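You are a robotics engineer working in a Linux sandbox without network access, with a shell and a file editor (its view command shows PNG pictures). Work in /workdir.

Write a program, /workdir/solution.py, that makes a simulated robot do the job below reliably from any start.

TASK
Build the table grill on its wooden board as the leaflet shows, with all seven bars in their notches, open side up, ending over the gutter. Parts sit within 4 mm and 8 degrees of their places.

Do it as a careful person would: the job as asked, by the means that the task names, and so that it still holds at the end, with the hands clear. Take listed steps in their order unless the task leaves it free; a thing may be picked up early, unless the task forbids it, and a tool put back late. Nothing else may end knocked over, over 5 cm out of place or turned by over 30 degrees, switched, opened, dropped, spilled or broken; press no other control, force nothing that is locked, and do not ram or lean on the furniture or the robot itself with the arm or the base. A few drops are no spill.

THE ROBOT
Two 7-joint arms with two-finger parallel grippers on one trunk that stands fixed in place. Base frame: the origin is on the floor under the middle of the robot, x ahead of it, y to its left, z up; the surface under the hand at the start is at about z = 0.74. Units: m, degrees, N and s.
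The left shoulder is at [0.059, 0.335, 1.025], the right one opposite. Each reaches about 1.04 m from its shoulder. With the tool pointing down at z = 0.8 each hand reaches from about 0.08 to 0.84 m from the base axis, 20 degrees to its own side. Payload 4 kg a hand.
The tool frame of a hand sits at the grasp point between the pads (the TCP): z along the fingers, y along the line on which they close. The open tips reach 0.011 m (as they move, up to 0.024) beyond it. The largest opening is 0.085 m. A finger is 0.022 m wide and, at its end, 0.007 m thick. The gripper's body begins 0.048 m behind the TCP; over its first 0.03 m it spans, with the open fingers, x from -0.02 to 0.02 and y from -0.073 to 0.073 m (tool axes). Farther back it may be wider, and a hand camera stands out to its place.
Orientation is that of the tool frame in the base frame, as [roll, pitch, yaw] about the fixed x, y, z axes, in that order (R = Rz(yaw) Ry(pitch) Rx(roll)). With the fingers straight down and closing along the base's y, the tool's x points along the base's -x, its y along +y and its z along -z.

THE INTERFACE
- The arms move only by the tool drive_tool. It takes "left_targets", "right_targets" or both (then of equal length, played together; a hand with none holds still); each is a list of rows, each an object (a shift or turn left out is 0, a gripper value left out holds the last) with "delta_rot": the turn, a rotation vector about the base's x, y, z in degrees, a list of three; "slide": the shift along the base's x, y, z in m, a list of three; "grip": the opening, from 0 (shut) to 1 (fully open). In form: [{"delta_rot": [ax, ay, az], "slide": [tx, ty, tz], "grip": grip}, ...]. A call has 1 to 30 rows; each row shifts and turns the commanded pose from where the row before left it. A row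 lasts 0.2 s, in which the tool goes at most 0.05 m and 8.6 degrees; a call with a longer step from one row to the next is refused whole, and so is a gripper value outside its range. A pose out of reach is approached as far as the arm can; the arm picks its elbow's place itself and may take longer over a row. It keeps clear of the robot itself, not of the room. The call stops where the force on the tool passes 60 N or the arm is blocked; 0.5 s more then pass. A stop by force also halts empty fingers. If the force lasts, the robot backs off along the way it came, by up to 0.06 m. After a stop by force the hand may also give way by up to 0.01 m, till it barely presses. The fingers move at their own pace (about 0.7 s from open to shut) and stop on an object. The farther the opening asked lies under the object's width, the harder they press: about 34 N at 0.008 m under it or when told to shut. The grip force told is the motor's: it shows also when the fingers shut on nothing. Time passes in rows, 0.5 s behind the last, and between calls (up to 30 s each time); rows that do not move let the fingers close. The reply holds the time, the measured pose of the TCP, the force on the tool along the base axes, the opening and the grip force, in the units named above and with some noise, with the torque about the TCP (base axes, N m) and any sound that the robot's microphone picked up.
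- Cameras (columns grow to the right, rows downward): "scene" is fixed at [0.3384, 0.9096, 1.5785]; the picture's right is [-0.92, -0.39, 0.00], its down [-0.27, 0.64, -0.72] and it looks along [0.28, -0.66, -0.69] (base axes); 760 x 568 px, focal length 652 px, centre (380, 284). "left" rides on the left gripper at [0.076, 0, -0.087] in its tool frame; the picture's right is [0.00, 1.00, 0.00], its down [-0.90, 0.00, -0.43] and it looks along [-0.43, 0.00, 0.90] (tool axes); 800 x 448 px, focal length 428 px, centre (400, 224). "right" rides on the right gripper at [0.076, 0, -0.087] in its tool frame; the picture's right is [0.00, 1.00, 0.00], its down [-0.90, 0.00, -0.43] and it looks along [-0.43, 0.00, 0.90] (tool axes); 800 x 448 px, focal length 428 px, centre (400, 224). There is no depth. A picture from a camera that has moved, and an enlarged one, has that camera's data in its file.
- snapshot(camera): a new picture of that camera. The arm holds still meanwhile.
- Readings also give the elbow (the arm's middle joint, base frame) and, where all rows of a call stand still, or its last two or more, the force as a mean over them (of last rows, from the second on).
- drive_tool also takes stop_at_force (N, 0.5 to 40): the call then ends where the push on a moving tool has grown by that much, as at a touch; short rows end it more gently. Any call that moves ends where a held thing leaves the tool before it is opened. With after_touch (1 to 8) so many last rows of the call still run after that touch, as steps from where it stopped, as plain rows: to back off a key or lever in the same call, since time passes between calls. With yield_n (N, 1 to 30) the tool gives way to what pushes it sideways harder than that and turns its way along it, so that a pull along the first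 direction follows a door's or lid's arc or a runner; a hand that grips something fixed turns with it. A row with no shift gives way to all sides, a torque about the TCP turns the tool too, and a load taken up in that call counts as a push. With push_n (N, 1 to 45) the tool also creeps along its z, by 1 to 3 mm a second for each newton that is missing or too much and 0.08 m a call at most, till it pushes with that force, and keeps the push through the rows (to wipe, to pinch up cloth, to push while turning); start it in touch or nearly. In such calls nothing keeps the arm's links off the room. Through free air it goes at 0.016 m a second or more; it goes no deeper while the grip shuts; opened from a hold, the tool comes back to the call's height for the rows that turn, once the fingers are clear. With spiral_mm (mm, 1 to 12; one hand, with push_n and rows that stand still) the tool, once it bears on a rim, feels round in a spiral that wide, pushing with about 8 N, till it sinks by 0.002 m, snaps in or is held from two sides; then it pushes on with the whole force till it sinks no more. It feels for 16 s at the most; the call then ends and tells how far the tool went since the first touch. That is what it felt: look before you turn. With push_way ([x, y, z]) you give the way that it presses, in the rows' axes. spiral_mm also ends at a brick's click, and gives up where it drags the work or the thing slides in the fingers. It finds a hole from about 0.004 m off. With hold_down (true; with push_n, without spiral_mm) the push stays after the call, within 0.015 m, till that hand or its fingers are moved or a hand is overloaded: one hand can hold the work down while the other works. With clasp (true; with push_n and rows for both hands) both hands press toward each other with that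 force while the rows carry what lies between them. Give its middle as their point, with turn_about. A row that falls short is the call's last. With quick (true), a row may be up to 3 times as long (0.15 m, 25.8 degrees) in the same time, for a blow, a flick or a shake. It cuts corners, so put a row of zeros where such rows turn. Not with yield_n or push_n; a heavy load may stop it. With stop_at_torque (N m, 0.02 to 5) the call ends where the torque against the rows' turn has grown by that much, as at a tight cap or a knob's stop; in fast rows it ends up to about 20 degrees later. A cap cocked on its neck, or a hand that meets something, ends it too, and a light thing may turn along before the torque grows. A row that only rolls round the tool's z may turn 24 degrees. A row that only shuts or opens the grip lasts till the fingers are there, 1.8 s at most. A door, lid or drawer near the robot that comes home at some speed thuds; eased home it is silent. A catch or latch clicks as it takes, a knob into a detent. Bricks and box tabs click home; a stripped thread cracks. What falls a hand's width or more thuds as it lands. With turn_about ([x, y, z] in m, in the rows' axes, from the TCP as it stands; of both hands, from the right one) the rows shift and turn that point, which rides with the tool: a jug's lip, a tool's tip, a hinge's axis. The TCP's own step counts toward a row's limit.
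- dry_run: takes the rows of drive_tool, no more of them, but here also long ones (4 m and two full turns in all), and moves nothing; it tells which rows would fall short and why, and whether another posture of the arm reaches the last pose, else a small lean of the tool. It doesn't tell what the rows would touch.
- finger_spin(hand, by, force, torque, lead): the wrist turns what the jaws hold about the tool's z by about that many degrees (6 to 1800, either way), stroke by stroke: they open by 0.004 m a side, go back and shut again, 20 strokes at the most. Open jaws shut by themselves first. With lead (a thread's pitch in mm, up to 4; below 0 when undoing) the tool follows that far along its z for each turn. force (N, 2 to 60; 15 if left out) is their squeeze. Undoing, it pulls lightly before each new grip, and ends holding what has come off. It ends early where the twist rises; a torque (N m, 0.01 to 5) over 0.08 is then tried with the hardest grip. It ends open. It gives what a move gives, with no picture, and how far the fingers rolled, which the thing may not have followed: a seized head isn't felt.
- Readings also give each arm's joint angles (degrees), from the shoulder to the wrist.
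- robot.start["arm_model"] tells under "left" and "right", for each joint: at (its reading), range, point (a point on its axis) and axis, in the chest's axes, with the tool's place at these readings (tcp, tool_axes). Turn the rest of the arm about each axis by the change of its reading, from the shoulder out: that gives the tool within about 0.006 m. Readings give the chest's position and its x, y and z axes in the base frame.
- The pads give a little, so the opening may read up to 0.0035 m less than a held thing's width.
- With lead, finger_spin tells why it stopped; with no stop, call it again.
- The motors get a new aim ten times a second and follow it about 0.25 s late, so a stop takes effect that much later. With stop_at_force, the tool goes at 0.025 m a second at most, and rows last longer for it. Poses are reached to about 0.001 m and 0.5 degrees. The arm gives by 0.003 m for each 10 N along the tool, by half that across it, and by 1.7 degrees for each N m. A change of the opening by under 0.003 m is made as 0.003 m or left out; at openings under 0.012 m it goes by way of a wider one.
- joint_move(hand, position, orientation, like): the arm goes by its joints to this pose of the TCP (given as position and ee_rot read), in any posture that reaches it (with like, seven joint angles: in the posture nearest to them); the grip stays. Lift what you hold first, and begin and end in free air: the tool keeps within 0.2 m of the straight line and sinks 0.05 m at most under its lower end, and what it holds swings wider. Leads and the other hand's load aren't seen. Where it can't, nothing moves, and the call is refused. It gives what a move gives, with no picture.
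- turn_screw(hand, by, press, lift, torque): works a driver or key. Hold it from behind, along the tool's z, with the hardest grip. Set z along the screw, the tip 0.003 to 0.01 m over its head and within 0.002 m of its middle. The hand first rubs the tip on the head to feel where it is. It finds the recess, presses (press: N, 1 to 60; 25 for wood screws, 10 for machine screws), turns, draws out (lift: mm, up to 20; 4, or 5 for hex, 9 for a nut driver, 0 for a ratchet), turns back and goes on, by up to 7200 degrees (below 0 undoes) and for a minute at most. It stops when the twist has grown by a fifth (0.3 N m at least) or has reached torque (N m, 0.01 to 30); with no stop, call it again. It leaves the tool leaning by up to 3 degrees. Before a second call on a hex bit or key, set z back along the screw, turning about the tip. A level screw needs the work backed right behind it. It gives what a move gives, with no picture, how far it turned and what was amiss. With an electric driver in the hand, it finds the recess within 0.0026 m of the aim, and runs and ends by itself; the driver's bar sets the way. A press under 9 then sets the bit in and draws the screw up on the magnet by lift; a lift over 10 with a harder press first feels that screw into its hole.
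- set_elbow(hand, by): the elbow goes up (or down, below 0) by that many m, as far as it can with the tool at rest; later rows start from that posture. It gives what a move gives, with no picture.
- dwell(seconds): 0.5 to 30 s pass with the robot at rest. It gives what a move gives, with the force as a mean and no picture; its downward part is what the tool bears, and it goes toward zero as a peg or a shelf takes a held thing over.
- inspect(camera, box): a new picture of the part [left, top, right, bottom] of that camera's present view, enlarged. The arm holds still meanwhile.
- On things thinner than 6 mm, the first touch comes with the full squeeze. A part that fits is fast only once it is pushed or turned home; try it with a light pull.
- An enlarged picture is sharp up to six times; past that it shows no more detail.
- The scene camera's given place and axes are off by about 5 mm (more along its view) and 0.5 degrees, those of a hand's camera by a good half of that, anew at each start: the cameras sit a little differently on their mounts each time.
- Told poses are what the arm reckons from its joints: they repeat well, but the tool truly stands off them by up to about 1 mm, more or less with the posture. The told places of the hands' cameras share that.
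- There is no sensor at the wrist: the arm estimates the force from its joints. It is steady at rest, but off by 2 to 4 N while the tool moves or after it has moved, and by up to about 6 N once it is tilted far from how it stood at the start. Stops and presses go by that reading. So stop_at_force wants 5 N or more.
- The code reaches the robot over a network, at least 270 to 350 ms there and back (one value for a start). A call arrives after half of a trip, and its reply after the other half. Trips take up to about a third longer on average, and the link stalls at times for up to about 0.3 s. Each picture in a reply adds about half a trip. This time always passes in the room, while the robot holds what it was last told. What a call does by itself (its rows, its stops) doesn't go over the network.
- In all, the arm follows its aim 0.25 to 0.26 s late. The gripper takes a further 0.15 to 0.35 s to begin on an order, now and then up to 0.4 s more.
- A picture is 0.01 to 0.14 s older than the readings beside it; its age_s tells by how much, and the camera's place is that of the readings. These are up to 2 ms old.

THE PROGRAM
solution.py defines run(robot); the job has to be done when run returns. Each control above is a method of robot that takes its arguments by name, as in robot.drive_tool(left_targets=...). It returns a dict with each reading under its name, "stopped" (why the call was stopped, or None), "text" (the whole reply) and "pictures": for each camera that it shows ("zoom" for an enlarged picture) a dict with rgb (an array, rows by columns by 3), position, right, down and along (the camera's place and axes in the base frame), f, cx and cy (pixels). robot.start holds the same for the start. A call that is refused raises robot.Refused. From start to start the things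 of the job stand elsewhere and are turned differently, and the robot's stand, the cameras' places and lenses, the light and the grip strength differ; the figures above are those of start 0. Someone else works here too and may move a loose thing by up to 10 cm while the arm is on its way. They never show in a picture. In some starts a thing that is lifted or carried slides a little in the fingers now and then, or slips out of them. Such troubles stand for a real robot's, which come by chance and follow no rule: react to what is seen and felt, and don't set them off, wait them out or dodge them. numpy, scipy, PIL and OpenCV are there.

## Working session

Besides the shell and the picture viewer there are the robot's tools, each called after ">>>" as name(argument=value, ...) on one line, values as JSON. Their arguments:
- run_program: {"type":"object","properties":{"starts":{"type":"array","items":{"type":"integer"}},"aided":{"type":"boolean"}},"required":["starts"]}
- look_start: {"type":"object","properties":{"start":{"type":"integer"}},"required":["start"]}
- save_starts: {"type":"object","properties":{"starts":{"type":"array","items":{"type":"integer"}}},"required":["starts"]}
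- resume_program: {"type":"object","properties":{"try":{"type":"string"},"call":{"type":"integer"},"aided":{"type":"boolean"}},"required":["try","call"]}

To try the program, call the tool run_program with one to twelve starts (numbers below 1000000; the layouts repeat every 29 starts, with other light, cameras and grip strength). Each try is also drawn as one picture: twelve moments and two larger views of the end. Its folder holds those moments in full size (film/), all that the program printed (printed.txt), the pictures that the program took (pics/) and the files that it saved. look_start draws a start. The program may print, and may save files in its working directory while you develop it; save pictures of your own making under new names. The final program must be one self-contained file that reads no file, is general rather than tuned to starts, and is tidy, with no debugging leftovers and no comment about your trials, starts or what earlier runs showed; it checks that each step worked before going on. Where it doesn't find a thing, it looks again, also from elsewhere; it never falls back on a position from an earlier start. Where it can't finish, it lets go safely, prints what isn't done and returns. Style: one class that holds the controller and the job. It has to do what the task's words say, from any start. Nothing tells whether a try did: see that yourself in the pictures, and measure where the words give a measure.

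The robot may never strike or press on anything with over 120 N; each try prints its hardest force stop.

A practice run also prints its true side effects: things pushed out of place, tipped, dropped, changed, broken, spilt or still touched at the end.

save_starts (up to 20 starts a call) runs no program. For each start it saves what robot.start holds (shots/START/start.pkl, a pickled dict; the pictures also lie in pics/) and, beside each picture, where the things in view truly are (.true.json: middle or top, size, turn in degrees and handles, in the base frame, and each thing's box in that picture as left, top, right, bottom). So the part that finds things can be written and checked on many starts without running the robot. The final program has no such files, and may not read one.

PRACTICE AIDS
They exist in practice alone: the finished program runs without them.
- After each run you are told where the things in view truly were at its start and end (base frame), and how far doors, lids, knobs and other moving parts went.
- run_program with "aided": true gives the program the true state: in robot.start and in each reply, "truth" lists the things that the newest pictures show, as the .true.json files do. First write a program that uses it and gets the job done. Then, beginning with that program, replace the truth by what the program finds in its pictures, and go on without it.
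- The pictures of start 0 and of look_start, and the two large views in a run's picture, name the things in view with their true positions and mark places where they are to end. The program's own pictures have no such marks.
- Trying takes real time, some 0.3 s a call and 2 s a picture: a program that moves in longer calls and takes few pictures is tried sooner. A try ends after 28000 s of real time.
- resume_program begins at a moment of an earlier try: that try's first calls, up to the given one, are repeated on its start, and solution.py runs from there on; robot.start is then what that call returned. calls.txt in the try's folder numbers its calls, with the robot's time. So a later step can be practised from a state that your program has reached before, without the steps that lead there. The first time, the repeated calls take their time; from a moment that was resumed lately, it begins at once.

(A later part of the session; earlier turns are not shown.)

```bash
cd /workdir; sed -n 1,360p src/p5_job.py
```

```text
# ---------------------------------------------------------------- the job

STEPS = dict(leg=4, pan=1, ember=1, gutter=1, rail=2, bar=7)
SEATS = dict(leg=[shift(x * MM, y * MM, 0.044) for x, y in HOLES], pan=[shift(z=0.064)], ember=[shift(z=0.003)],
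             gutter=[shift(0, -0.0946, 0.027)], rail=[shift(0, y, 0.03) for y in (0.048, -0.048)],
             bar=[shift(x * MM, -0.009, 0.056) @ turn("z", 90) for x in NOTCHES])
ENTRY = dict(leg=0.012, pan=0.012, ember=0.005, gutter=0.012, rail=0.012, bar=0.009)
PLAY = dict(leg=(1, 1), pan=(1.5, 1.5), ember=(2, 2), gutter=(3, 1), rail=(1.5, 1), bar=(0, 1.5))
ENDS = dict(leg=box(0, 0, 0, 0, -32, 0), pan=box(-105, 105, -60, 60, 0, 0), ember=box(-85, 85, -42, 42, 0, 0),
            gutter=box(-111, 111, -13, 13, 0, 0), rail=box(-123, 123, 0, 0, 8, 8), bar=box(-60, 60, -4, 4, 0, 0))
ENDS = {kind: points * MM for kind, points in ENDS.items()}
# Which side of a fallen gutter is open shows for sure only when its wall is pinched, so each setback allows other rolls.
GUTTER_ROLLS = 2 * [(0, 180, 90, -90), (0, 180, 90, -90), (0, 90), (0, -90), (180, 90), (0, -90)]
MOST_SETBACKS = len(GUTTER_ROLLS)
DOUBTFUL = 0.2


class GrillBuilder:
    """Drives the two arms and builds the grill.

    A step that does not work raises RuntimeError. That is a setback: the robot lays down what it holds,
    looks over the table again and goes on from what it finds.
    """

    def __init__(self, robot):
        self.robot, self.state = robot, robot.start
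        self.mounts = {hand: MOUNT for hand in HANDS}
        self.things, self.area, self.falls, self.toured = [], None, {}, False
        self.parked, self.hold, self.skew, self.setbacks = set(), None, LEVEL, 0

    # ------------------------------------------------------------ moving

    def tool(self, hand):
        angles = self.state[hand + "_ee_rot"]
        return frame(self.state[hand + "_position"], Rotation.from_euler("xyz", angles, degrees=True).as_matrix())

    def opening(self, hand):
        return self.state[hand + "_opening"] / MM

    def joints(self, hand):
        return self.state[hand + "_joint angles"]

    def posture(self, hand):
        return to_posture(hand, self.tool(hand), self.joints(hand)[6])

    def drive(self, paths, opening=None, **options):
        """Leads the hands through their poses. With options that ask for a stop at a touch, tells if it came."""
        rows = {hand: rows_along(self.tool(hand), path) for hand, path in paths.items()}
        count = max(map(len, rows.values())) + 1
        for own in rows.values():
            own += [dict(slide=[0, 0, 0]) for _ in range(count - len(own))]
            if opening is not None:
                own[0]["grip"] = min(opening / 85, 1)
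        for first in range(0, count, 30):
            self.state = self.robot.drive_tool(**{hand + "_targets": own[first:first + 30] for hand, own in rows.items()},
                                               **options)
            stopped = self.state["stopped"]
            if stopped and "left the tool" in stopped:
                self.state = self.robot.dwell(seconds=1)
            if self.hold and self.opening(self.hold.hand) < 1.3:
                self.lose_hold()
                raise RuntimeError("the fingers are empty")
            if stopped and not options:
                raise RuntimeError(stopped)
            if stopped:
                return True
        return False

    def off(self, hand, goal):
        """How far the tool is from a pose: in mm, with a degree counted as 2 mm."""
        here = self.tool(hand)
        return max(np.linalg.norm((goal - here)[:3, 3]) / MM, 2 * np.linalg.norm(rotation_between(here, goal)))

    def move(self, hand, goal, step=0.02, opening=None, **options):
        """A straight move."""
        path = between(self.posture(hand), to_posture(hand, goal, self.joints(hand)[6]), step, 5.0)
        return self.drive({hand: path}, opening, **options)

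    def settle(self, hand, goal):
        """Takes out what is left between the tool and a near pose, as far as the arm's fineness allows."""
        for _ in range(3):
            here = self.tool(hand)
            slide, spin = (goal - here)[:3, 3], rotation_between(here, goal)
            slide, spin = slide * (np.abs(slide) > (0.55 * MM, 0.55 * MM, 0.8 * MM)), spin * (np.abs(spin) > 0.4)
            if not slide.any() and not spin.any():
                break
            self.move(hand, frame(here[:3, 3] + slide, twist(np.r_[slide, spin * DEG])[:3, :3] @ here[:3, :3]), 0.005)
        if self.off(hand, goal) > 4:
            raise RuntimeError(f"the {hand} hand does not get to its place")

    def stroke(self, hand, height, step, **options):
        """Goes straight up or down to this height."""
        return self.move(hand, shift(z=height - self.tool(hand)[2, 3]) @ self.tool(hand), step, **options)

    def grip(self, hand, opening):
        self.drive({hand: []}, opening)

    def route(self, hand, goal, opening=None, hold=None):
        """The lowest way up, across and down that keeps the hand clear of all things.

        What it holds is kept clear as well, wherever along its length the fingers have caught it.
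        """
        start, end = self.posture(hand), to_posture(hand, goal)
        obstacles = self.others(hold and hold.part)
        shapes = [(gripper_shape(round(each)), LEVEL) for each in {self.opening(hand), opening} - {None}]
        if hold:
            solid = SOLIDS[hold.part.kind]
            shapes += [(solid, hold.held @ shift(0.8 * way * solid.high[0], 0, -0.01)) for way in (-1, 1)]
        for height in np.arange(min(start[2], end[2]), 1.3, 0.015):
            a, b = (np.r_[ends[:2], max(height, ends[2]), ends[3:]] for ends in (start, end))
            across = [within_reach(hand, pose) for pose in between(a, b, 0.035, 7.0)]
            if all(lowest(shape, pose @ held) > TABLE + 0.025
                   and all(gap(shape, pose @ held, SOLIDS[thing.kind], thing.pose, 0.025) >= 0.025 for thing in obstacles)
                   for pose in [from_posture(a)] + across for shape, held in shapes):
                break
        up, down = ([within_reach(hand, pose) for pose in between(*ends, 0.025)] if abs(ends[0][2] - ends[1][2]) > MM else []
                    for ends in ((start, a), (b, end)))
        return up + across + down

    def travel(self, hand, goal, opening=None, hold=None):
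        """Goes to a pose over everything on the table, with the part that the hand holds."""
        self.parked.discard(hand)
        goal = within_reach(hand, goal)
        for attempt in range(3):
            if attempt == 2 or self.wrist_flipped(hand):
                self.unwind(hand)
            self.drive({hand: self.route(hand, goal, opening, hold)}, opening)
            self.raise_elbow(hand)
            if self.off(hand, goal) < 6:
                return
        raise RuntimeError(f"the {hand} hand does not get to its place")

    def raise_elbow(self, hand):
        """Brings an elbow that has wandered to one side back to the top."""
        way = unit(wrist_of(hand, self.tool(hand)))
        elbow = self.state[hand + "_elbow"] - SHOULDER[hand]
        elbow -= (elbow @ way) * way
        if np.linalg.norm(elbow) > 0.1 and unit(elbow) @ unit(UP - way[2] * way) < np.cos(35 * DEG):
            self.robot.set_elbow(hand=hand, by=0.2)
            self.drive({hand: []})

    def wrist_flipped(self, hand):
        return abs(self.joints(hand)[4]) > 90 and self.joints(hand)[5] < 0

    def unwind(self, hand):
        """Takes the hand up, and the arm by its joints back to an easy posture."""
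        self.move(hand, within_reach(hand, shift(z=max(1.08 - self.tool(hand)[2, 3], 0)) @ self.tool(hand)))
        self.state = self.robot.joint_move(hand=hand, position=[0.5, 0.33 * SIDE[hand], 1.1], orientation=[180, 0, 0],
                                           like=[0, 30, 0, 60, 0, 90, 0])

    def park(self, hand):
        """Takes the hand aside, to where its camera watches the grill."""
        if hand not in self.parked:
            middle, side = self.one("board").pose[:3, 3], SIDE[hand]
            eye = (max(middle[0] - 0.1, 0.52), side * max(0.38, side * middle[1] + 0.45), TABLE + 0.46)
            self.travel(hand, aimed(eye, middle + 0.08 * UP, (0, side, 0)), 85)
            self.parked.add(hand)

    # ------------------------------------------------------------ looking

    def view_of(self, hand, picture):
        view = make_view(picture, self.tool(hand) @ self.mounts[hand])
        view.hand, view.tool, view.opening = hand, self.tool(hand), self.opening(hand)
        view.blockers = [(gripper_shape(round(self.opening(each)), each != hand), self.tool(each)) for each in HANDS]
        return view

    def look(self, hand):
        return self.view_of(hand, self.robot.snapshot(camera=hand)["pictures"][hand])

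    def watch(self, hand):
        """An enlarged view of the grill from the parked hand."""
        return self.view_of(hand, self.robot.inspect(camera=hand, box=[200, 112, 600, 336])["pictures"]["zoom"])

    def one(self, kind):
        return next((thing for thing in self.things if thing.kind == kind), None)

    def others(self, *things):
        return [other for other in self.things if all(other is not thing for thing in things)]

    def fit_fingers(self, views):
        """Finds how each camera sits on its hand, from where it sees the finger pads."""
        for hand in HANDS:
            pads = LEVEL
            for search in (True, False):
                terms = [(view, shape, lambda x, seen=inverse(MOUNT) @ pads: seen @ twist(x), [(cover, view.tool @ pads)])
                         for view in views if view.hand == hand for shape, cover in [pads_shape(round(view.opening, 1))]]
                bare = [(SimpleNamespace(**{**vars(view), "blockers": [], "eye": view.tool @ MOUNT}), *rest)
                        for view, *rest in terms]
                pads = pads @ twist(fit(bare, spread(4, 3, 4, 0.2, 0.15, 0.2), search))
            self.mounts[hand] = inverse(pads) @ MOUNT
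        for view in views:
            view.eye = view.tool @ self.mounts[view.hand]

    def fit_skews(self, views, things):
        """Turns each camera about its fingertips until all views agree on where these things are."""
        def skew(x, hand):
            first = 3 * HANDS.index(hand)
            return twist(np.r_[0, 0, 0, x[first:first + 3]])

        def place(x, k):
            return things[k].pose @ twist((x[6 + 3 * k], x[7 + 3 * k], 0, 0, 0, x[8 + 3 * k]))

        terms = [(view, SHAPES[thing.kind],
                  lambda x, view=view, k=k: inverse(view.tool @ skew(x, view.hand) @ self.mounts[view.hand]) @ place(x, k),
                  outlines(self.others(thing))) for view in views for k, thing in enumerate(things)]
        x = fit(terms, np.r_[np.full(6, 0.4 * DEG), np.tile((2 * MM, 2 * MM, DEG), len(things))], False)
        for hand in HANDS:
            self.mounts[hand] = skew(x, hand) @ self.mounts[hand]
        for view in views:
            view.eye = view.tool @ self.mounts[view.hand]

    def tour(self):
        """Pictures of the whole table from above, from other places after each setback."""
        views = []
        self.parked.clear()
        for hand in filter(self.wrist_flipped, HANDS):
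            self.unwind(hand)
        back, aside = ((0, 0), (0, 0), (0.05, 0.09), (0.05, -0.09))[self.setbacks % 4]
        for far, left, right in ((0, 0.42, -0.14), (1, 0.42, -0.12), (1, 0.14, -0.42), (0, 0.14, -0.42)):
            x, lean = (0.72, -32) if far else (0.59, 0)
            goals = {hand: from_posture(np.array((x - back, y + aside, 1.055, 0, lean, 180)))
                     for hand, y in zip(HANDS, (left, right))}
            self.drive({hand: self.route(hand, goal, 85) for hand, goal in goals.items()}, 85)
            for hand in HANDS:
                self.raise_elbow(hand)
            views += [self.look(hand) for hand in HANDS]
        return views

    def refit(self, views, thing, sigma, search=True):
        """Fits a thing again near its known pose; sigma holds along and about the base's axes."""
        return fit_pose(views, SHAPES[thing.kind], thing.pose, sigma, outlines(self.others(thing)),
                        frame(middle_of(thing.kind, thing.pose)), search)

    def survey(self):
        """Finds the grill as far as it is built, and all the things that lie around it."""
        views, first, self.toured = [], not self.toured, True
        if first:
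            views = [self.view_of(hand, self.robot.start["pictures"][hand]) for hand in HANDS]
            self.drive({hand: [] for hand in HANDS}, 20)
            narrow = [self.look(hand) for hand in HANDS]
        views += self.tour()
        if first:
            self.fit_fingers(views + narrow)
        for view in views:
            view.clues = clue_maps(view)
        self.find_grill(views)
        fallen = [part for part in self.loose() if part.fallen]
        self.things = self.others(*fallen)
        for part in fallen:
            if part.score > DOUBTFUL:
                self.falls[part.kind] = middle_of(part.kind, part.pose)
            self.hunt(part.kind, middle_of(part.kind, part.pose))
        self.find_loose(views)
        if self.area is None:
            self.area = table_area(views, self.things)
        for kind in () if first else STEPS:
            for place in (self.falls.get(kind), self.one("board").pose[:3, 3]):
                if place is not None and (self.lacking(kind) or any(part.score <= DOUBTFUL for part in self.loose(kind))):
                    self.hunt(kind, place)
        if any(map(self.lacking, STEPS)) and self.setbacks < 3:
            raise RuntimeError("a part is missing")

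    def find_loose(self, views):
        """Finds the things that rest on the table, the large ones first. A stand that does not show stays where it was."""
        def add(*kinds):
            self.things = self.things + find(views, {kind: self.lacking(kind) for kind in kinds}, self.things, earlier=earlier)

        known = self.grill() + [part for part in self.loose() if part.fallen]
        earlier, self.things = self.others(*known), known
        add("pan", "leaflet")
        add("ember", "gutter", "block", "full_rack" if self.lacking("rail") else "rack")
        if self.one("full_rack"):
            self.one("full_rack").kind = "rack"
        self.things += [thing for thing in earlier if thing.kind in STANDS and self.lacking(thing.kind)]
        if self.one("rack"):
            self.find_racked_rails(views, self.one("rack"))
        add("rail", "bar", "leg")
        for thing in self.others(*known):
            thing.pose = self.refit(views, thing, spread(1.5, 1.5, yaw=0.7), False).pose

    def hunt(self, kind, place):
        """Looks from four sides for a part that has fallen near this place. It may replace a doubtful find."""
        ground = relief(self.things, *(middle + CELL * np.arange(-25, 26) for middle in place[:2]))
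        place = np.r_[place[:2], min(ground.mean(), TABLE + 0.12)]
        hand, views = HANDS[int(place[1] < 0)], []
        self.park(OTHER[hand])
        for bearing in np.arange(0, 360, 90) + 30 * self.setbacks:
            way = turn("yz", (24, bearing))[:3, :3] @ -UP
            self.travel(hand, viewpoint(hand, place, 0.34, way, self.tool(hand)), 85)
            views.append(self.look(hand))
        seats = self.free_seats(kind) if kind == self.to_do()[0] else []
        seen = find_fallen(views, kind, self.things, place, [self.seat_pose(kind, seat) for seat in seats],
                           GUTTER_ROLLS[self.setbacks] if kind == "gutter" else ())
        if seen.quality > 0.42 and seen.weakest > 0.2 and seen.evidence > 20:
            if not self.lacking(kind):
                self.things = self.others(min(self.loose(kind), key=lambda part: part.score))
            part = thing_at(kind, seen.pose)
            part.fallen = True
            self.things.append(part)
            for seat in seats:
                if self.sits(part, seat, 0.0025):
                    self.take_as_seated(part, seat)

    def lacking(self, kind):
        return STEPS.get(kind, 1) - sum(thing.kind == kind for thing in self.things)

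    def find_grill(self, views):
        """Checks that the grill stands where it stood, or else finds it by its board or its pan."""
        kind, height = ("board", 0.0) if "pan" in self.to_do() else ("pan", SEATS["pan"][0][2, 3])
        base = self.one(kind)
        seen = base and self.refit(views, base, spread(3, 3, yaw=1.5))
        if not seen or seen.quality < 0.4:
            found = find(views, {kind: 1}, [], height)
            if not found:
                raise RuntimeError(f"the grill's {kind} is not to be seen")
            seen = found[0]
            if kind == "board" and seen.pose[0, 1] < 0:
                seen.pose = seen.pose @ turn("z", 180)
        if not base:
            self.things = [seen]
            self.fit_skews(views, self.things)
            seen.pose = self.refit(views, seen, spread(1.5, 1.5, yaw=0.7), False).pose
            return
        motion = seen.pose @ inverse(base.pose)
        for thing in self.grill():
            thing.pose = motion @ thing.pose

    def find_racked_rails(self, views, rack):
        slots = [rack.pose @ shift(0, y, 0.008) for y in (0.024, -0.024)]
        rails = [thing_at("rail", slot) for slot in slots
                 if all(apart("rail", slot, fallen.pose) > 0.018 for fallen in self.loose("rail"))]
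        for rail in rails:
            seen = fit_pose(views, SHAPES["rail"], rail.pose, spread(3, 1, yaw=0.4), outlines(self.things))
            rail.pose, rail.score = seen.pose, seen.quality
        rails.sort(key=lambda rail: -rail.score)
        self.things += [rail for rail in rails[:self.lacking("rail")] if rail.score > max(0.3, 0.6 * rails[0].score)]

    # ------------------------------------------------------------ the grill

    def base_for(self, kind):
        return self.one("board" if kind in ("leg", "pan") else "pan")

    def seat_pose(self, kind, seat):
        return self.base_for(kind).pose @ SEATS[kind][seat]

    def grill(self):
        return [thing for thing in self.things if thing.kind == "board" or thing.seat is not None]

    def gauge(self, hand, part, sigmas, pivot, held, skew=None):
        """Measures a part against the grill with both cameras, and puts the grill where this hand finds it.

        What is left of the hand's error comes as skew; that of an earlier gauge near by may be given.
        """
        views = [self.look(hand), self.watch(OTHER[hand])]
        known = LEVEL if skew is None else skew
        views[0].eye = inverse(known) @ views[0].eye
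        bases = outlines(thing for thing in self.grill() if thing.kind in ("board", "pan") and thing is not part)
        seen = fit_on_grill(views, bases, SHAPES[part.kind], inverse(known) @ part.pose if held else part.pose, sigmas,
```

```bash
cd /workdir; sed -n 361,700p src/p5_job.py
```

```text
                            pivot, outlines(self.others(part)), held, skew is None)
        if seen.base_quality < 0.3:
            raise RuntimeError("the grill is not where it was")
        back = known @ inverse(seen.error)
        level = frame(carry(back, pivot[:3, 3]) * (1, 1, 0)) @ turn("z", heading(back)) @ frame(-pivot[:3, 3] * (1, 1, 0))
        for thing in self.grill():
            thing.pose = level @ thing.pose
        seen.pose, seen.skew = level @ seen.pose, back @ inverse(level)
        return seen

    def loose(self, kind=None):
        return [thing for thing in self.things if thing.kind in STEPS and thing.seat is None and kind in (None, thing.kind)]

    def free_seats(self, kind):
        """The free seats for this kind in the order of filling; for the legs the farthest one first."""
        seats = set(range(STEPS[kind])) - {thing.seat for thing in self.things if thing.kind == kind}
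        return sorted(seats, key=lambda seat: -np.linalg.norm(self.seat_pose(kind, seat)[:2, 3]) if kind == "leg" else seat)

    def sits(self, part, seat, slack):
        """Whether a part is down in this seat, with none of its ends off by more than the slack (m).

        The gutter may lie anywhere between its stops.
        """
        ends, offset = ENDS[part.kind], inverse(self.seat_pose(part.kind, seat)) @ part.pose
        gaps = min((carry(offset, ends) - carry(symmetry, ends) for symmetry in SYMMETRIES[part.kind]), key=np.linalg.norm)
        gaps[:, 0] *= 0.6 if part.kind == "gutter" else 1
        return max(np.linalg.norm(gaps[:, :2], axis=1).max(), 0.8 * np.abs(gaps[:, 2]).max(), 1.3 * gaps[:, 2].mean()) < slack

    def take_as_seated(self, part, seat):
        """Counts a part to the grill. The fire pan keeps the play with which it stands on its legs."""
        pose = self.seat_pose(part.kind, seat)
        if part.kind == "pan":
            offset = inverse(pose) @ part.pose
            pose = pose @ shift(*offset[:2, 3]) @ turn("z", heading(offset))
        part.pose, part.seat, part.fallen = pose, seat, False

    def check_seat(self, hand, part, seat, lengthwise, skew=None):
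        """Sees that a part lies in its seat; else it counts as fallen. Gives the fit."""
        part.pose, part.seat, part.fallen = self.seat_pose(part.kind, seat), None, True
        seen = self.gauge(hand, part, [spread(lengthwise, 1.5, 1, 1, 1, 1)], part.pose, False, skew)
        part.pose = seen.pose
        if seen.quality < 0.38 or not self.sits(part, seat, 0.0033):
            raise RuntimeError(f"the {part.kind} does not lie in its seat")
        self.take_as_seated(part, seat)
        return seen

    def check_bars(self):
        """Looks at all the bars once more, from above."""
        middle = self.seat_pose("bar", 3)[:3, 3]
        hand = HANDS[int(middle[1] < 0)]
        self.park(OTHER[hand])
        for part in sorted((thing for thing in self.things if thing.kind == "bar"), key=lambda bar: bar.seat):
            if part.seat % 4 == 0:
                self.travel(hand, viewpoint(hand, self.seat_pose("bar", part.seat + 1)[:3, 3], 0.27, -UP, self.tool(hand)), 85)
            if self.check_seat(hand, part, part.seat, 5).weakest < 0.18:
                part.seat, part.fallen = None, True
                raise RuntimeError("a bar does not end over the gutter")

    def ways_to_seat(self, kind, pose, things):
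        leans = (0, -6, 6) if kind == "rail" else (0,)
        places = [(abs(lean) / 5, pose @ shift(z=0.012) @ turn("x", lean) @ shift(z=-0.012)) for lean in leans]
        return [ways_to_put(hand, kind, places, things) for hand in HANDS]

    def plan_fetch(self, part, puts, later, bound, most_roll=EASY_ROLL):
        """The easiest way to lay a part on a free spot from which, with the later things built, it goes to its seat."""
        things, best = self.others(part), None
        takes = [ways_to_take(hand, part, things, 0.7 * self.setbacks, most_roll) for hand in HANDS]
        for spot in itertools.islice(free_spots(part, things + later, self.area), 16):
            there = thing_at(part.kind, spot)
            onward = plan_move(there, [ways_to_take(hand, there, things + later) for hand in HANDS], puts, things + later, bound)
            plan = onward and plan_move(part, takes, [ways_to_put(hand, part.kind, [(0, spot)], things) for hand in HANDS],
                                        things, bound - onward.cost)
            if plan:
                best, bound, plan.seat = plan, plan.cost + onward.cost, None
                if onward.cost < 3:
                    break
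        return best

    def plan_ahead(self):
        """A way to fetch a part that would be hard to get at once the fire pan stands on its legs."""
        pan = thing_at("pan", self.seat_pose("pan", 0))
        later = [pan, thing_at("gutter", pan.pose @ SEATS["gutter"][0])]
        for part in self.loose("gutter") + self.loose("ember") + self.loose("bar"):
            if part.fetched or gap(SOLIDS[part.kind], part.pose, SOLIDS["board"], self.one("board").pose, 0.2) >= 0.2:
                continue
            part.fetched, built = True, later[:2 if part.kind == "bar" else 1]
            things = self.others(part, self.one("pan"))
            puts = self.ways_to_seat(part.kind, pan.pose @ SEATS[part.kind][STEPS[part.kind] // 2], built)
            hemmed = plan_move(part, [ways_to_take(hand, part, things + built) for hand in HANDS], puts, things + built, 20)
            if not hemmed or hemmed.cost > 3:
                plan = self.plan_fetch(part, puts, built, hemmed.cost - 1 if hemmed else 20)
                if plan:
                    return plan
        return None

    def choose(self, kind):
        """How to go on with a part of this kind: which one, with which hands and grasps, to its seat or nearer to it."""
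        plan = self.plan_ahead() if kind == "pan" else None
        if plan:
            return plan
        seat = self.free_seats(kind)[0]
        pose = self.seat_pose(kind, seat)
        parts = sorted(self.loose(kind), key=lambda thing: np.linalg.norm((thing.pose - pose)[:2, 3]))
        parts = [part for part in parts if part.fallen and any(
            gap(SOLIDS[kind], part.pose, SOLIDS[thing.kind], thing.pose) < 0.005 for thing in self.grill())] or parts
        ways = [(part, self.ways_to_seat(kind, pose, self.others(part))) for part in parts]
        for part, puts in ways:
            if not plan or plan.cost > 3:
                takes = [ways_to_take(hand, part, self.others(part), 0.7 * self.setbacks) for hand in HANDS]
                plan = plan_move(part, takes, puts, self.others(part), plan.cost if plan else 20) or plan
        if plan:
            plan.seat, plan.symmetry = seat, inverse(pose) @ plan.put.pose
        for part, puts in ways:
            if not plan or plan.seat is not None and plan.cost > 7:
                plan = self.plan_fetch(part, puts, [], plan.cost - 2 if plan else 25) or plan
        for part, puts in ways:
            plan = plan or self.plan_fetch(part, puts, [], 40, STEEP_ROLL)
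        if not plan:
            raise RuntimeError(f"no {kind} can be found and reached")
        return plan

    # ------------------------------------------------------------ handling a part

    def check_hold(self, hold=None):
        hold = hold or self.hold
        if not max(hold.width - 4, 1.3) < self.opening(hold.hand) < hold.width + 3:
            raise RuntimeError(f"the {self.hold.part.kind} is not between the fingers")

    def bring(self, pose):
        """Carries the held part to this pose."""
        self.travel(self.hold.hand, pose @ inverse(self.hold.held), hold=self.hold)
        self.check_hold()

    def size_up(self, part, take):
        """Looks at the whole part, and then from above the grasp; checks and corrects the part's pose."""
        hand, wide = take.hand, max(take.opening, 45)
        rise = next((z for z in np.arange(0.07, 0.2, 0.01) if room_for(shift(z=z) @ take.tool, wide, self.things) >= 0.012), 0.2)
        whole = viewpoint(hand, middle_of(part.kind, part.pose), 0.24 if part.kind == "leg" else 0.31, -UP, take.tool)
        views = []
        for pose, opening in ((whole, 85), (shift(z=rise) @ take.tool, wide)):
            self.travel(hand, pose, opening)
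            views.append(self.look(hand))
        upright = part.kind == "leg" and abs(part.pose[2, 2]) > 0.9
        sigma = spread(2.5, 2.5, yaw=0 if upright else 1.5)
        askew = part.fallen and not lies_flat(part.kind, part.pose)
        if askew:
            part.pose = self.refit(views, part, sigma + spread(z=1.5, roll=1.5, pitch=1.5)).pose
        seen = self.refit(views, part, sigma, not askew)
        if seen.quality < 0.42 or seen.weakest < 0.2:
            part.fallen = part.fallen or self.setbacks > 1
            raise RuntimeError(f"the {part.kind} is not where it was")
        part.pose, part.score = seen.pose, seen.quality
        if part.kind == "bar" and self.falls and not part.fallen:
            part.fallen = best_side(views, "bar", part.pose, self.others(part)).pose[:3, 2] @ part.pose[:3, 2] < 0.9
            if part.fallen:
                raise RuntimeError("the bar lies on another side")

    def pick(self, part, take):
        hand, grasp = take.hand, inverse(part.pose) @ take.tool
        self.park(OTHER[hand])
        self.size_up(part, take)
        goal = part.pose @ grasp
        self.grip(hand, take.opening)
        for rise in (0.04, 0):
            if self.move(hand, within_reach(hand, shift(z=rise) @ goal), 0.005, stop_at_force=10):
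                part.fallen = True
                raise RuntimeError(f"the hand met something on its way to the {part.kind}")
        self.settle(hand, goal)
        self.hold = SimpleNamespace(**vars(take), part=part, origin=goal @ take.held)
        self.grip(hand, 0)
        self.check_hold()
        self.move(hand, within_reach(hand, shift(z=0.03) @ self.tool(hand)), 0.008)
        self.check_hold()

    def lose_hold(self):
        """Notes that the held part has left the hand, and about where."""
        hold, self.hold = self.hold, None
        hold.part.pose, hold.part.fallen = self.tool(hold.hand) @ hold.held, True

    def let_go(self, opening):
        hand = self.hold.hand
        self.lose_hold()
        self.grip(hand, opening)
        self.move(hand, within_reach(hand, shift(z=0.06) @ self.tool(hand)), 0.01)

    def set_down(self, pose, opening):
        """Lowers the held part to this pose until it touches, and lets go of it."""
        hold = self.hold
        self.bring(shift(z=0.03) @ pose)
        self.move(hold.hand, shift(z=-0.003) @ pose @ inverse(hold.held), 0.003, stop_at_force=7)
        self.let_go(opening)

    def receive(self, put):
        """Closes the other hand on the held part, with the grasp that it needs."""
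        hold, hand = self.hold, put.hand
        part, tool = hold.part, self.tool(hold.hand)
        part.pose = tool @ hold.held
        self.travel(hand, part.pose @ inverse(put.held) @ shift(z=-0.08), max(put.width + 24, 45))
        seen = fit_pose([self.look(hand), self.look(hold.hand)], SHAPES[part.kind], part.pose, spread(3, 2, 3, 2, 4, 1.5),
                        pivot=tool @ shift(z=0.015))
        if seen.quality < 0.35:
            raise RuntimeError(f"the {part.kind} has shifted in the fingers")
        goal = seen.pose @ inverse(put.held)
        self.move(hand, goal @ shift(z=-0.04), opening=put.width + 24)
        if self.move(hand, goal, 0.005, stop_at_force=8):
            raise RuntimeError(f"the hand met something on its way to the {part.kind}")
        self.settle(hand, goal)
        self.grip(hand, 0)
        self.check_hold(put)
        self.hold = SimpleNamespace(**vars(put), part=part, origin=None)

    def hand_over(self, meeting, put):
        self.bring(meeting)
        try:
            self.receive(put)
        finally:
            idle = OTHER[self.hold.hand] if self.hold else put.hand
            self.grip(idle, min(self.opening(idle) + 14, 85))
            self.move(idle, self.tool(idle) @ shift(z=-0.07), 0.01)
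            self.park(idle)

    def spot_for(self, hold):
        """A pose on the table at which the held part can be left."""
        part, things = hold.part, self.others(hold.part)
        part.pose = frame(self.tool(hold.hand)[:3, 3], DOWN) @ hold.held
        for spot in itertools.islice(free_spots(part, things, self.area), 60):
            tools = spot @ SYMMETRIES[part.kind] @ inverse(hold.held)
            for tool in tools[strain(hold.hand, tools) < 2]:
                if room_for(tool, hold.width + 12, things) > 0.005 and lowest(gripper_shape(round(hold.width)), tool) > TABLE:
                    return tool @ hold.held
        raise RuntimeError(f"there is no room for the {part.kind}")

    def back_off(self):
        """Sets down a part that is still held, and takes both hands up."""
        hold = self.hold
        if hold:
            opening = max(hold.opening, self.opening(hold.hand) + 6)
            if hold.origin is not None and self.off(hold.hand, hold.origin @ inverse(hold.held)) < 5:
                self.let_go(opening)
            else:
                hold.width = self.opening(hold.hand)
                self.set_down(self.spot_for(hold) if hold.origin is None or hold.part.fallen else hold.origin, opening)
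        for hand in HANDS:
            if self.tool(hand)[2, 3] < TABLE + 0.22:
                self.move(hand, within_reach(hand, shift(z=0.06) @ self.tool(hand)), 0.01)

    def measure(self, plan, sigma, fresh=False):
        """Measures the held part; gives the tool's pose that would put it in its seat."""
        hold, part, tool = self.hold, plan.part, self.tool(self.hold.hand)
        self.check_hold()
        part.pose = tool @ hold.held
        seen = self.gauge(hold.hand, part, [sigma, spread(5, 0.4, 5, 1.5, 8, 1)], tool @ shift(z=0.015), True,
                          None if fresh else self.skew)
        if seen.quality < 0.2:
            raise RuntimeError(f"the {part.kind} has shifted in the fingers")
        hold.held, part.pose, self.skew = inverse(tool) @ seen.skew @ seen.pose, seen.pose, seen.skew
        return seen.skew @ self.seat_pose(part.kind, plan.seat) @ plan.symmetry @ inverse(hold.held)

    def place(self, plan):
        hand, part = self.hold.hand, plan.part
        seat = self.seat_pose(part.kind, plan.seat)
        aside = shift(*seat[:3, 1] * (-0.003 if part.kind == "gutter" else 0))
        self.bring(shift(z=0.05) @ aside @ seat @ plan.symmetry)
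        for nudge in np.array(((0, 0), (0, 0), (1, 0), (-1, 0), (0, 1), (0, -1))) * PLAY[part.kind] * MM:
            goal = aside @ self.measure(plan, spread(1.2, 0.4, 1, 1.5, 1.5, 0.7), True)
            if self.move(hand, shift(z=ENTRY[part.kind] + 0.003) @ goal, 0.005, stop_at_force=10):
                raise RuntimeError(f"the {part.kind} met something on its way to the seat")
            goal = shift(*seat[:3, :2] @ nudge) @ self.measure(plan, spread(0.7, 0.3, 0.5, 1, 0.7, 0.5))
            self.settle(hand, shift(z=self.tool(hand)[2, 3] - goal[2, 3]) @ goal)
            self.stroke(hand, goal[2, 3] - 0.003, 0.002, stop_at_force=7)
            goal = self.measure(plan, spread(0.7, 0.3, 0.7, 1, 1.8, 0.5))
            if self.sits(part, plan.seat, 0.0032):
                break
            self.stroke(hand, goal[2, 3] + 0.05, 0.01)
        else:
            raise RuntimeError(f"the {part.kind} does not go into its seat")
        self.let_go(plan.put.opening)
        self.check_seat(hand, part, plan.seat, 1.5, self.skew)

    def carry_out(self, plan):
        self.pick(plan.part, plan.take)
        if plan.meeting is not None:
            self.hand_over(plan.meeting, plan.put)
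        if plan.seat is None:
            self.set_down(plan.put.pose, plan.put.opening)
            plan.part.pose, plan.part.fallen = plan.put.pose, False
        else:
            self.place(plan)

    def to_do(self):
        """The parts that are not in their seats yet, in the leaflet's order."""
        seated = [thing.kind for thing in self.grill()]
        return [kind for kind, count in STEPS.items() for _ in range(count - seated.count(kind))]

    def finish(self):
        """Lets go of whatever is still held, takes the hands aside and tells what is left to do."""
        with suppress(RuntimeError, self.robot.Refused):
            self.back_off()
        with suppress(RuntimeError, self.robot.Refused):
            if self.hold:
                self.stroke(self.hold.hand, TABLE, 0.005, stop_at_force=7)
                self.let_go(self.opening(self.hold.hand) + 12)
        for hand in HANDS if self.things else ():
            with suppress(RuntimeError, self.robot.Refused):
                self.park(hand)
        if self.to_do():
            print("not done:", ", ".join(self.to_do()))

    def run(self):
        least = len(self.to_do())
        while self.setbacks < MOST_SETBACKS:
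            try:
                self.back_off()
                self.survey()
                while self.to_do():
                    self.carry_out(self.choose(self.to_do()[0]))
                    if len(self.to_do()) < least:
                        least, self.setbacks = len(self.to_do()), 0
                if self.setbacks < 3:
                    self.check_bars()
                break
            except (RuntimeError, self.robot.Refused):
                self.setbacks += 1
        self.finish()


def run(robot):
    GrillBuilder(robot).run()
```

```bash
cd /workdir; cat lg; grep -n -i "SURVEY\|HUNT" runs/030_start101/log.txt | cut -c1-420 | tail -14; grep -n "SITES" -A14 src/p4_arms.py | head -90
```

```text
#!/bin/bash
# lg RUN START T0 T1 [width]
awk -v a=$3 -v b=$4 '$1>=a && $1<=b' /workdir/runs/$1_start$2/log.txt | grep -v " thing \|mounts" | sed 's/  */ /g; s/ own (.*//; s/-0\.0/0/g; s/\.0\b//g' | cut -c1-${5:-210}
520: 822.2    HUNT
527: 842.8     HUNT#59 bar ev 636 q 0.58 w 0.51 [541.1 -311.4 739.9|0.3 0.2 6.5] TRUE(-0 -1 0 h-1) around [ 540.62 -311.87  744.08] cpu 8.1
528: 842.8    HUNT
534: 879.0     HUNT#60 bar ev 244 q 0.50 w 0.25 [518.0 -273.2 764.9|-95.2 0.3 0.8] TRUE(-3 0 -16 h-2) around [ 540.62 -311.87  746.8 ] cpu 9.0
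535: 879.0    HUNT
542: 908.1     HUNT#61 bar ev 59 q 0.79 w 0.68 [604.9 111.0 860.7|1.1 0.0 179.1] TRUE(0 1 -1 h-0) around [611.78  12.04 818.84] cpu 15.7
698:1161.7   SURVEY
707:1176.8    HUNT
714:1197.6     HUNT#84 bar ev 604 q 0.61 w 0.49 [550.0 -388.6 739.5|0.1 -0.1 164.9] TRUE(0 1 1 h-0) around [ 549.76 -388.19  740.  ] cpu 7.1
715:1197.6    HUNT
721:1220.2     HUNT#85 bar ev 115 q 0.64 w 0.55 [530.0 -232.0 739.4|-0.8 -0.1 1.3] TRUE(0 1 1 h-0) around [ 517.87 -265.21  748.24] cpu 7.3
807:1331.5   SURVEY
816:1349.0    HUNT
823:1366.5     HUNT#97 bar ev -210 q 0.60 w 0.51 [607.7 72.5 878.4|95.2 -1.6 178.2] TRUE(-3 -1 -10 h-5) around [615.73 110.91 814.86] cpu 12.0
102:SITES = dict(
103-    leg=[site((0, 0, 8), 19, (14, 7)),
104-         site((0, 0, 10), 19, (4, 2, 0.5), 0.5, tilts=(-55, -50, -45, -40, -35, 35, 40, 45, 50, 55))]
105-    + [site((0, 0, z), 19, (7.5, 5, 3), 0.5 + z / 15, tilts=(-90, 90)) for z in (0, 3, 14)]
106-    + [site((x, 0, 0), 64, (5.5,), abs(x) / 8, 90, (0,)) for x in (0, -4, 4, -8, 8)],
107-    pan=[site((x, y, z), 3, (24, 16), cost + abs(x) / 25) for x in (0, -20, 20) for y, z, cost in ((-78.7, 44, 0), (78.7, 74, 0.3))],
108-    ember=[site((x, y, 18), 3, (11, 6), abs(x) / 40) for x in (0, -20, 20) for y in (-40.5, 40.5)],
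109-    gutter=[site((x, y, 15), 2.5, (9, 6, 3), abs(x) / 50) for x in (0, -20, 20, -36, 36, -50, 50) for y in (-11.75, 11.75)]
110-    + [site((x, 0, 10), width, (bite, 2), abs(x) / 50, roll, SLIGHT) for x in (0, -48, 48)
111-       for roll, width, bite in ((0, 26, 7), (90, 20, 11), (-90, 20, 11), (180, 26, 7))],
112-    rail=[site((x, 0, 22), 4, (12, 6, 0), (x / 50) ** 2) for x in (0, -16.5, 16.5, -33, 33, -49.5, 49.5, -82.5, 82.5)]
113-    + [site((x, 0, 17.5), 35, (8, 4, 0.6), (x / 50) ** 2, roll, (0,)) for x in (-16.5, 16.5, -49.5, 49.5) for roll in (-90, 90)],
114-    bar=[site((x, 0, 11), 16, (5.5, 3.5, 1.5, -0.5), (x / 40) ** 2) for x in (0, -12, 12, -24, 24, -36, 36, -50, 50, -64, 64)]
115-    + [site((x, 0, 8), 16, (6.5, 3.5, 1), (x / 40) ** 2, roll, SLIGHT) for x in (0, -24, 24, -45, 45) for roll in (-90, 90, 180)]
116-    + [site((x, 2 * way, 8), 20, (4.4 - 0.18 * abs(tilt),), 0.5 + (x / 40) ** 2 + abs(tilt) / 30, 56.3 * way, (tilt,))
--
119:SYMMETRIES = {kind: np.array([LEVEL, turn("z", 180)]) for kind in SITES}
120-SYMMETRIES.update(pan=np.array([LEVEL]),
121-                  leg=np.array([end @ turn("z", yaw) for end in (LEVEL, UPSIDE_DOWN) for yaw in range(0, 360, 15)]))
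122-HAND_BOXES = MM * np.array([[(-20, -75, -70), (20, 75, 25)], [(-59, -75, -350), (98, 75, -70)]])
123-ROLLS = np.array([0, -7, 7, -12, 12, -17, 17, -22, 22, -27, 27, -35, 35, -42, 42, -48, 48])
124-EASY_ROLL, STEEP_ROLL = 28, 49
125-MEETINGS = np.array([shift(x, y, z) @ turn("zyx", (yaw, lean, roll)) for x in (0.45, 0.58) for y in (0, -0.1, 0.1)
126-                     for z in (0.96, 1.04) for yaw in (0, -30, 30) for lean in (0, -25) for roll in (0, -15, 15)])
127-
128-
129-@lru_cache(None)
130-def grasps_of(kind):
131-    """The ways to hold a part: the tool's poses in the part's frame, with their widths and costs.
132-
133-    A hand may also come with a roll, to which the pads then turn the part; rolls holds these turns.
--
138:            for spot in SITES[kind] for flip in ((0,) if kind == "leg" else (0, 180)) for tilt in spot.tilts
139-            for rank, bite in enumerate(spot.bites)]
140-    turns = np.array([turn("x", roll) for roll in ROLLS[:dict(leg=1, pan=1, rail=7).get(kind)]])
141-    racked = np.array([kind == "rail" and spot.width < 5 for spot, _, _ in ways])
142-    pivots = [shift(z=0.008) if in_rack else spot.pose for in_rack, (spot, _, _) in zip(racked, ways)]
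143-    spare = np.array([(spot.bites[rank] - min(spot.bites)) / spot.width for spot, _, rank in ways])
144-    angles = np.abs(ROLLS[:len(turns)])
145-    thin = np.array([spot.width <= 3 for spot, _, _ in ways])
146-    possible = np.where(angles > EASY_ROLL, thin[:, None], np.sin(angles * DEG) / 2 <= spare[:, None])
147-    possible[racked, 3:] = False
148-    poses = np.array([pose for _, pose, _ in ways])
149-    ends = np.array([carry(inverse(pose @ MOUNT), box(-114, 114, 0, 0, 15, 15) * MM) for pose in poses])
150-    blind = (kind == "gutter") & (np.abs(ends[..., 1]) > 0.46 * ends[..., 2]).all(1)
151-    return SimpleNamespace(poses=poses, widths=[spot.width for spot, _, _ in ways],
152-                           costs=np.array([spot.cost + 0.25 * rank for spot, _, rank in ways]) + 1.5 * blind,
```

```bash
cd /workdir; cat tmp/t62.py; cat tmp/t51.py; cat tmp/drops5.py
```

```text
from dev import *
import sys
def builder(f):
    b=GrillBuilder(SimpleNamespace(start={})); vars(b).update(pickle.load(open(f,'rb'))); return b
if __name__=='__main__':
  for f in ('runs/028_start92/c0769.pkl','runs/028_start92/c0839.pkl','runs/028_start92/c0952.pkl','runs/028_start92/c1002.pkl'):
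    b=builder(f); part=b.loose('rail')[0]; things=b.others(part); print(f,fmt(part.pose),[(t.kind,fmt(t.pose)) for t in things if t.kind=='rack'])
    g=grasps_of('rail')
    for h in HANDS[1:]:
        w=ways_to_take(h,part,things)
        for k in np.flatnonzero(np.isfinite(w.floors)):
            r=w.best(k); print('  ',h,k,g.widths[k],'floor %.1f cost %.1f'%(w.floors[k],r.cost),end=';')
    print()
from dev import *
def scene(gutter=(0.992,0.276,100),bar=None):
    b=GrillBuilder(SimpleNamespace(start={}))
    P=lambda x,y,yaw,z=TABLE: shift(x,y,z)@turn('z',yaw)
    board=thing_at('board',P(.7,.049,-94)); b.things=[board]
    def seat(kind,k):
        t=thing_at(kind,b.seat_pose(kind,k)); t.seat=k; b.things.append(t)
    for k in range(4): seat('leg',k)
    seat('pan',0); seat('ember',0)
    rack=thing_at('rack',P(.804,-.264,-72)); b.things+=[rack,thing_at('block',P(.52,.05,-94)),thing_at('leaflet',P(1.04,-.02,-92))]
    if bar is None:
        b.things+=[thing_at('gutter',P(*gutter))]+[thing_at('rail',rack.pose@shift(0,y,.008)) for y in(.024,-.024)]
        b.things+=[thing_at('bar',P(x,y,yaw+90)) for x,y,yaw in((.613,-.131,-87),(.603,-.168,-88),(.628,-.223,-93),(.601,-.267,-91),(.629,-.316,-95),(.64,-.491,-101))]
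    else:
        seat('gutter',0); seat('rail',0); seat('rail',1)
        for k in range(6): seat('bar',k)
        b.things.append(thing_at('bar',P(*bar)))
    b.area=(GRID_X[:,None]>.48)&(GRID_X[:,None]<1.05)&(np.abs(GRID_Y)<.7)
    return b
def show(b,kind):
    t=time.time()
    try:
        p=b.choose(kind); print('cost %.1f seat'%p.cost,p.seat,p.take.hand,fmt(p.take.tool),'w',p.take.width,p.take.opening,'roll %.0f'%np.degrees(np.arcsin(p.take.tool[2,1])),'put',p.put.hand,fmt(p.put.pose),'%.1fs'%(time.time()-t))
    except RuntimeError as e: print(e,'%.1fs'%(time.time()-t))
if __name__=='__main__':
    for g in ((.992,.276,100),(.96,.276,90),(.93,.3,90),(.9,.3,90),(1.01,.33,90),(.95,.3,60)):
        print('gutter',g,end=' '); show(scene(g),'gutter')
    for g in ((.9,-.45,80),(.93,-.45,80),(.96,-.45,85),(.98,-.45,85),(.96,-.45,45)):
        print('bar',g,end=' '); show(scene(bar=g),'bar')
import os; _rng = np.random.default_rng(int(time.time() * 1000) % 100000 + os.getpid())
_drv = GrillBuilder.drive; _armed = [None]; _done = set()
CHANCE = dict(leg=.15, pan=.35, ember=.3, gutter=.7, rail=.45, bar=.2)
_place = GrillBuilder.place
def _place2(s, plan):
    key = (plan.part.kind, plan.seat)
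    if key not in _done:
        _done.add(key)
        if _rng.random() < CHANCE[plan.part.kind]: _armed[0] = _rng.random() * .6
    return _place(s, plan)
def _drive2(s, paths, opening=None, **o):
    if _armed[0] is not None and s.hold and len(paths.get(s.hold.hand, ())) > 3:
        h = s.hold.hand; path = paths[h]; k = max(int(_armed[0] * len(path)), 1); _armed[0] = None
        _drv(s, {h: path[:k]}); L('TEST DROP', s.hold.part.kind, F(s.tool(h) @ s.hold.held), k, len(path)); print('%.0f' % s.state['clock'], 'DROP', s.hold.part.kind, k, len(path))
        w = s.opening(h); _drv(s, {h: []}, w + 5); _drv(s, {h: []}, w + 14); return _drv(s, {h: []}, 0)
    return _drv(s, paths, opening, **o)
GrillBuilder.place = _place2; GrillBuilder.drive = _drive2
import warnings; warnings.simplefilter('ignore')
```

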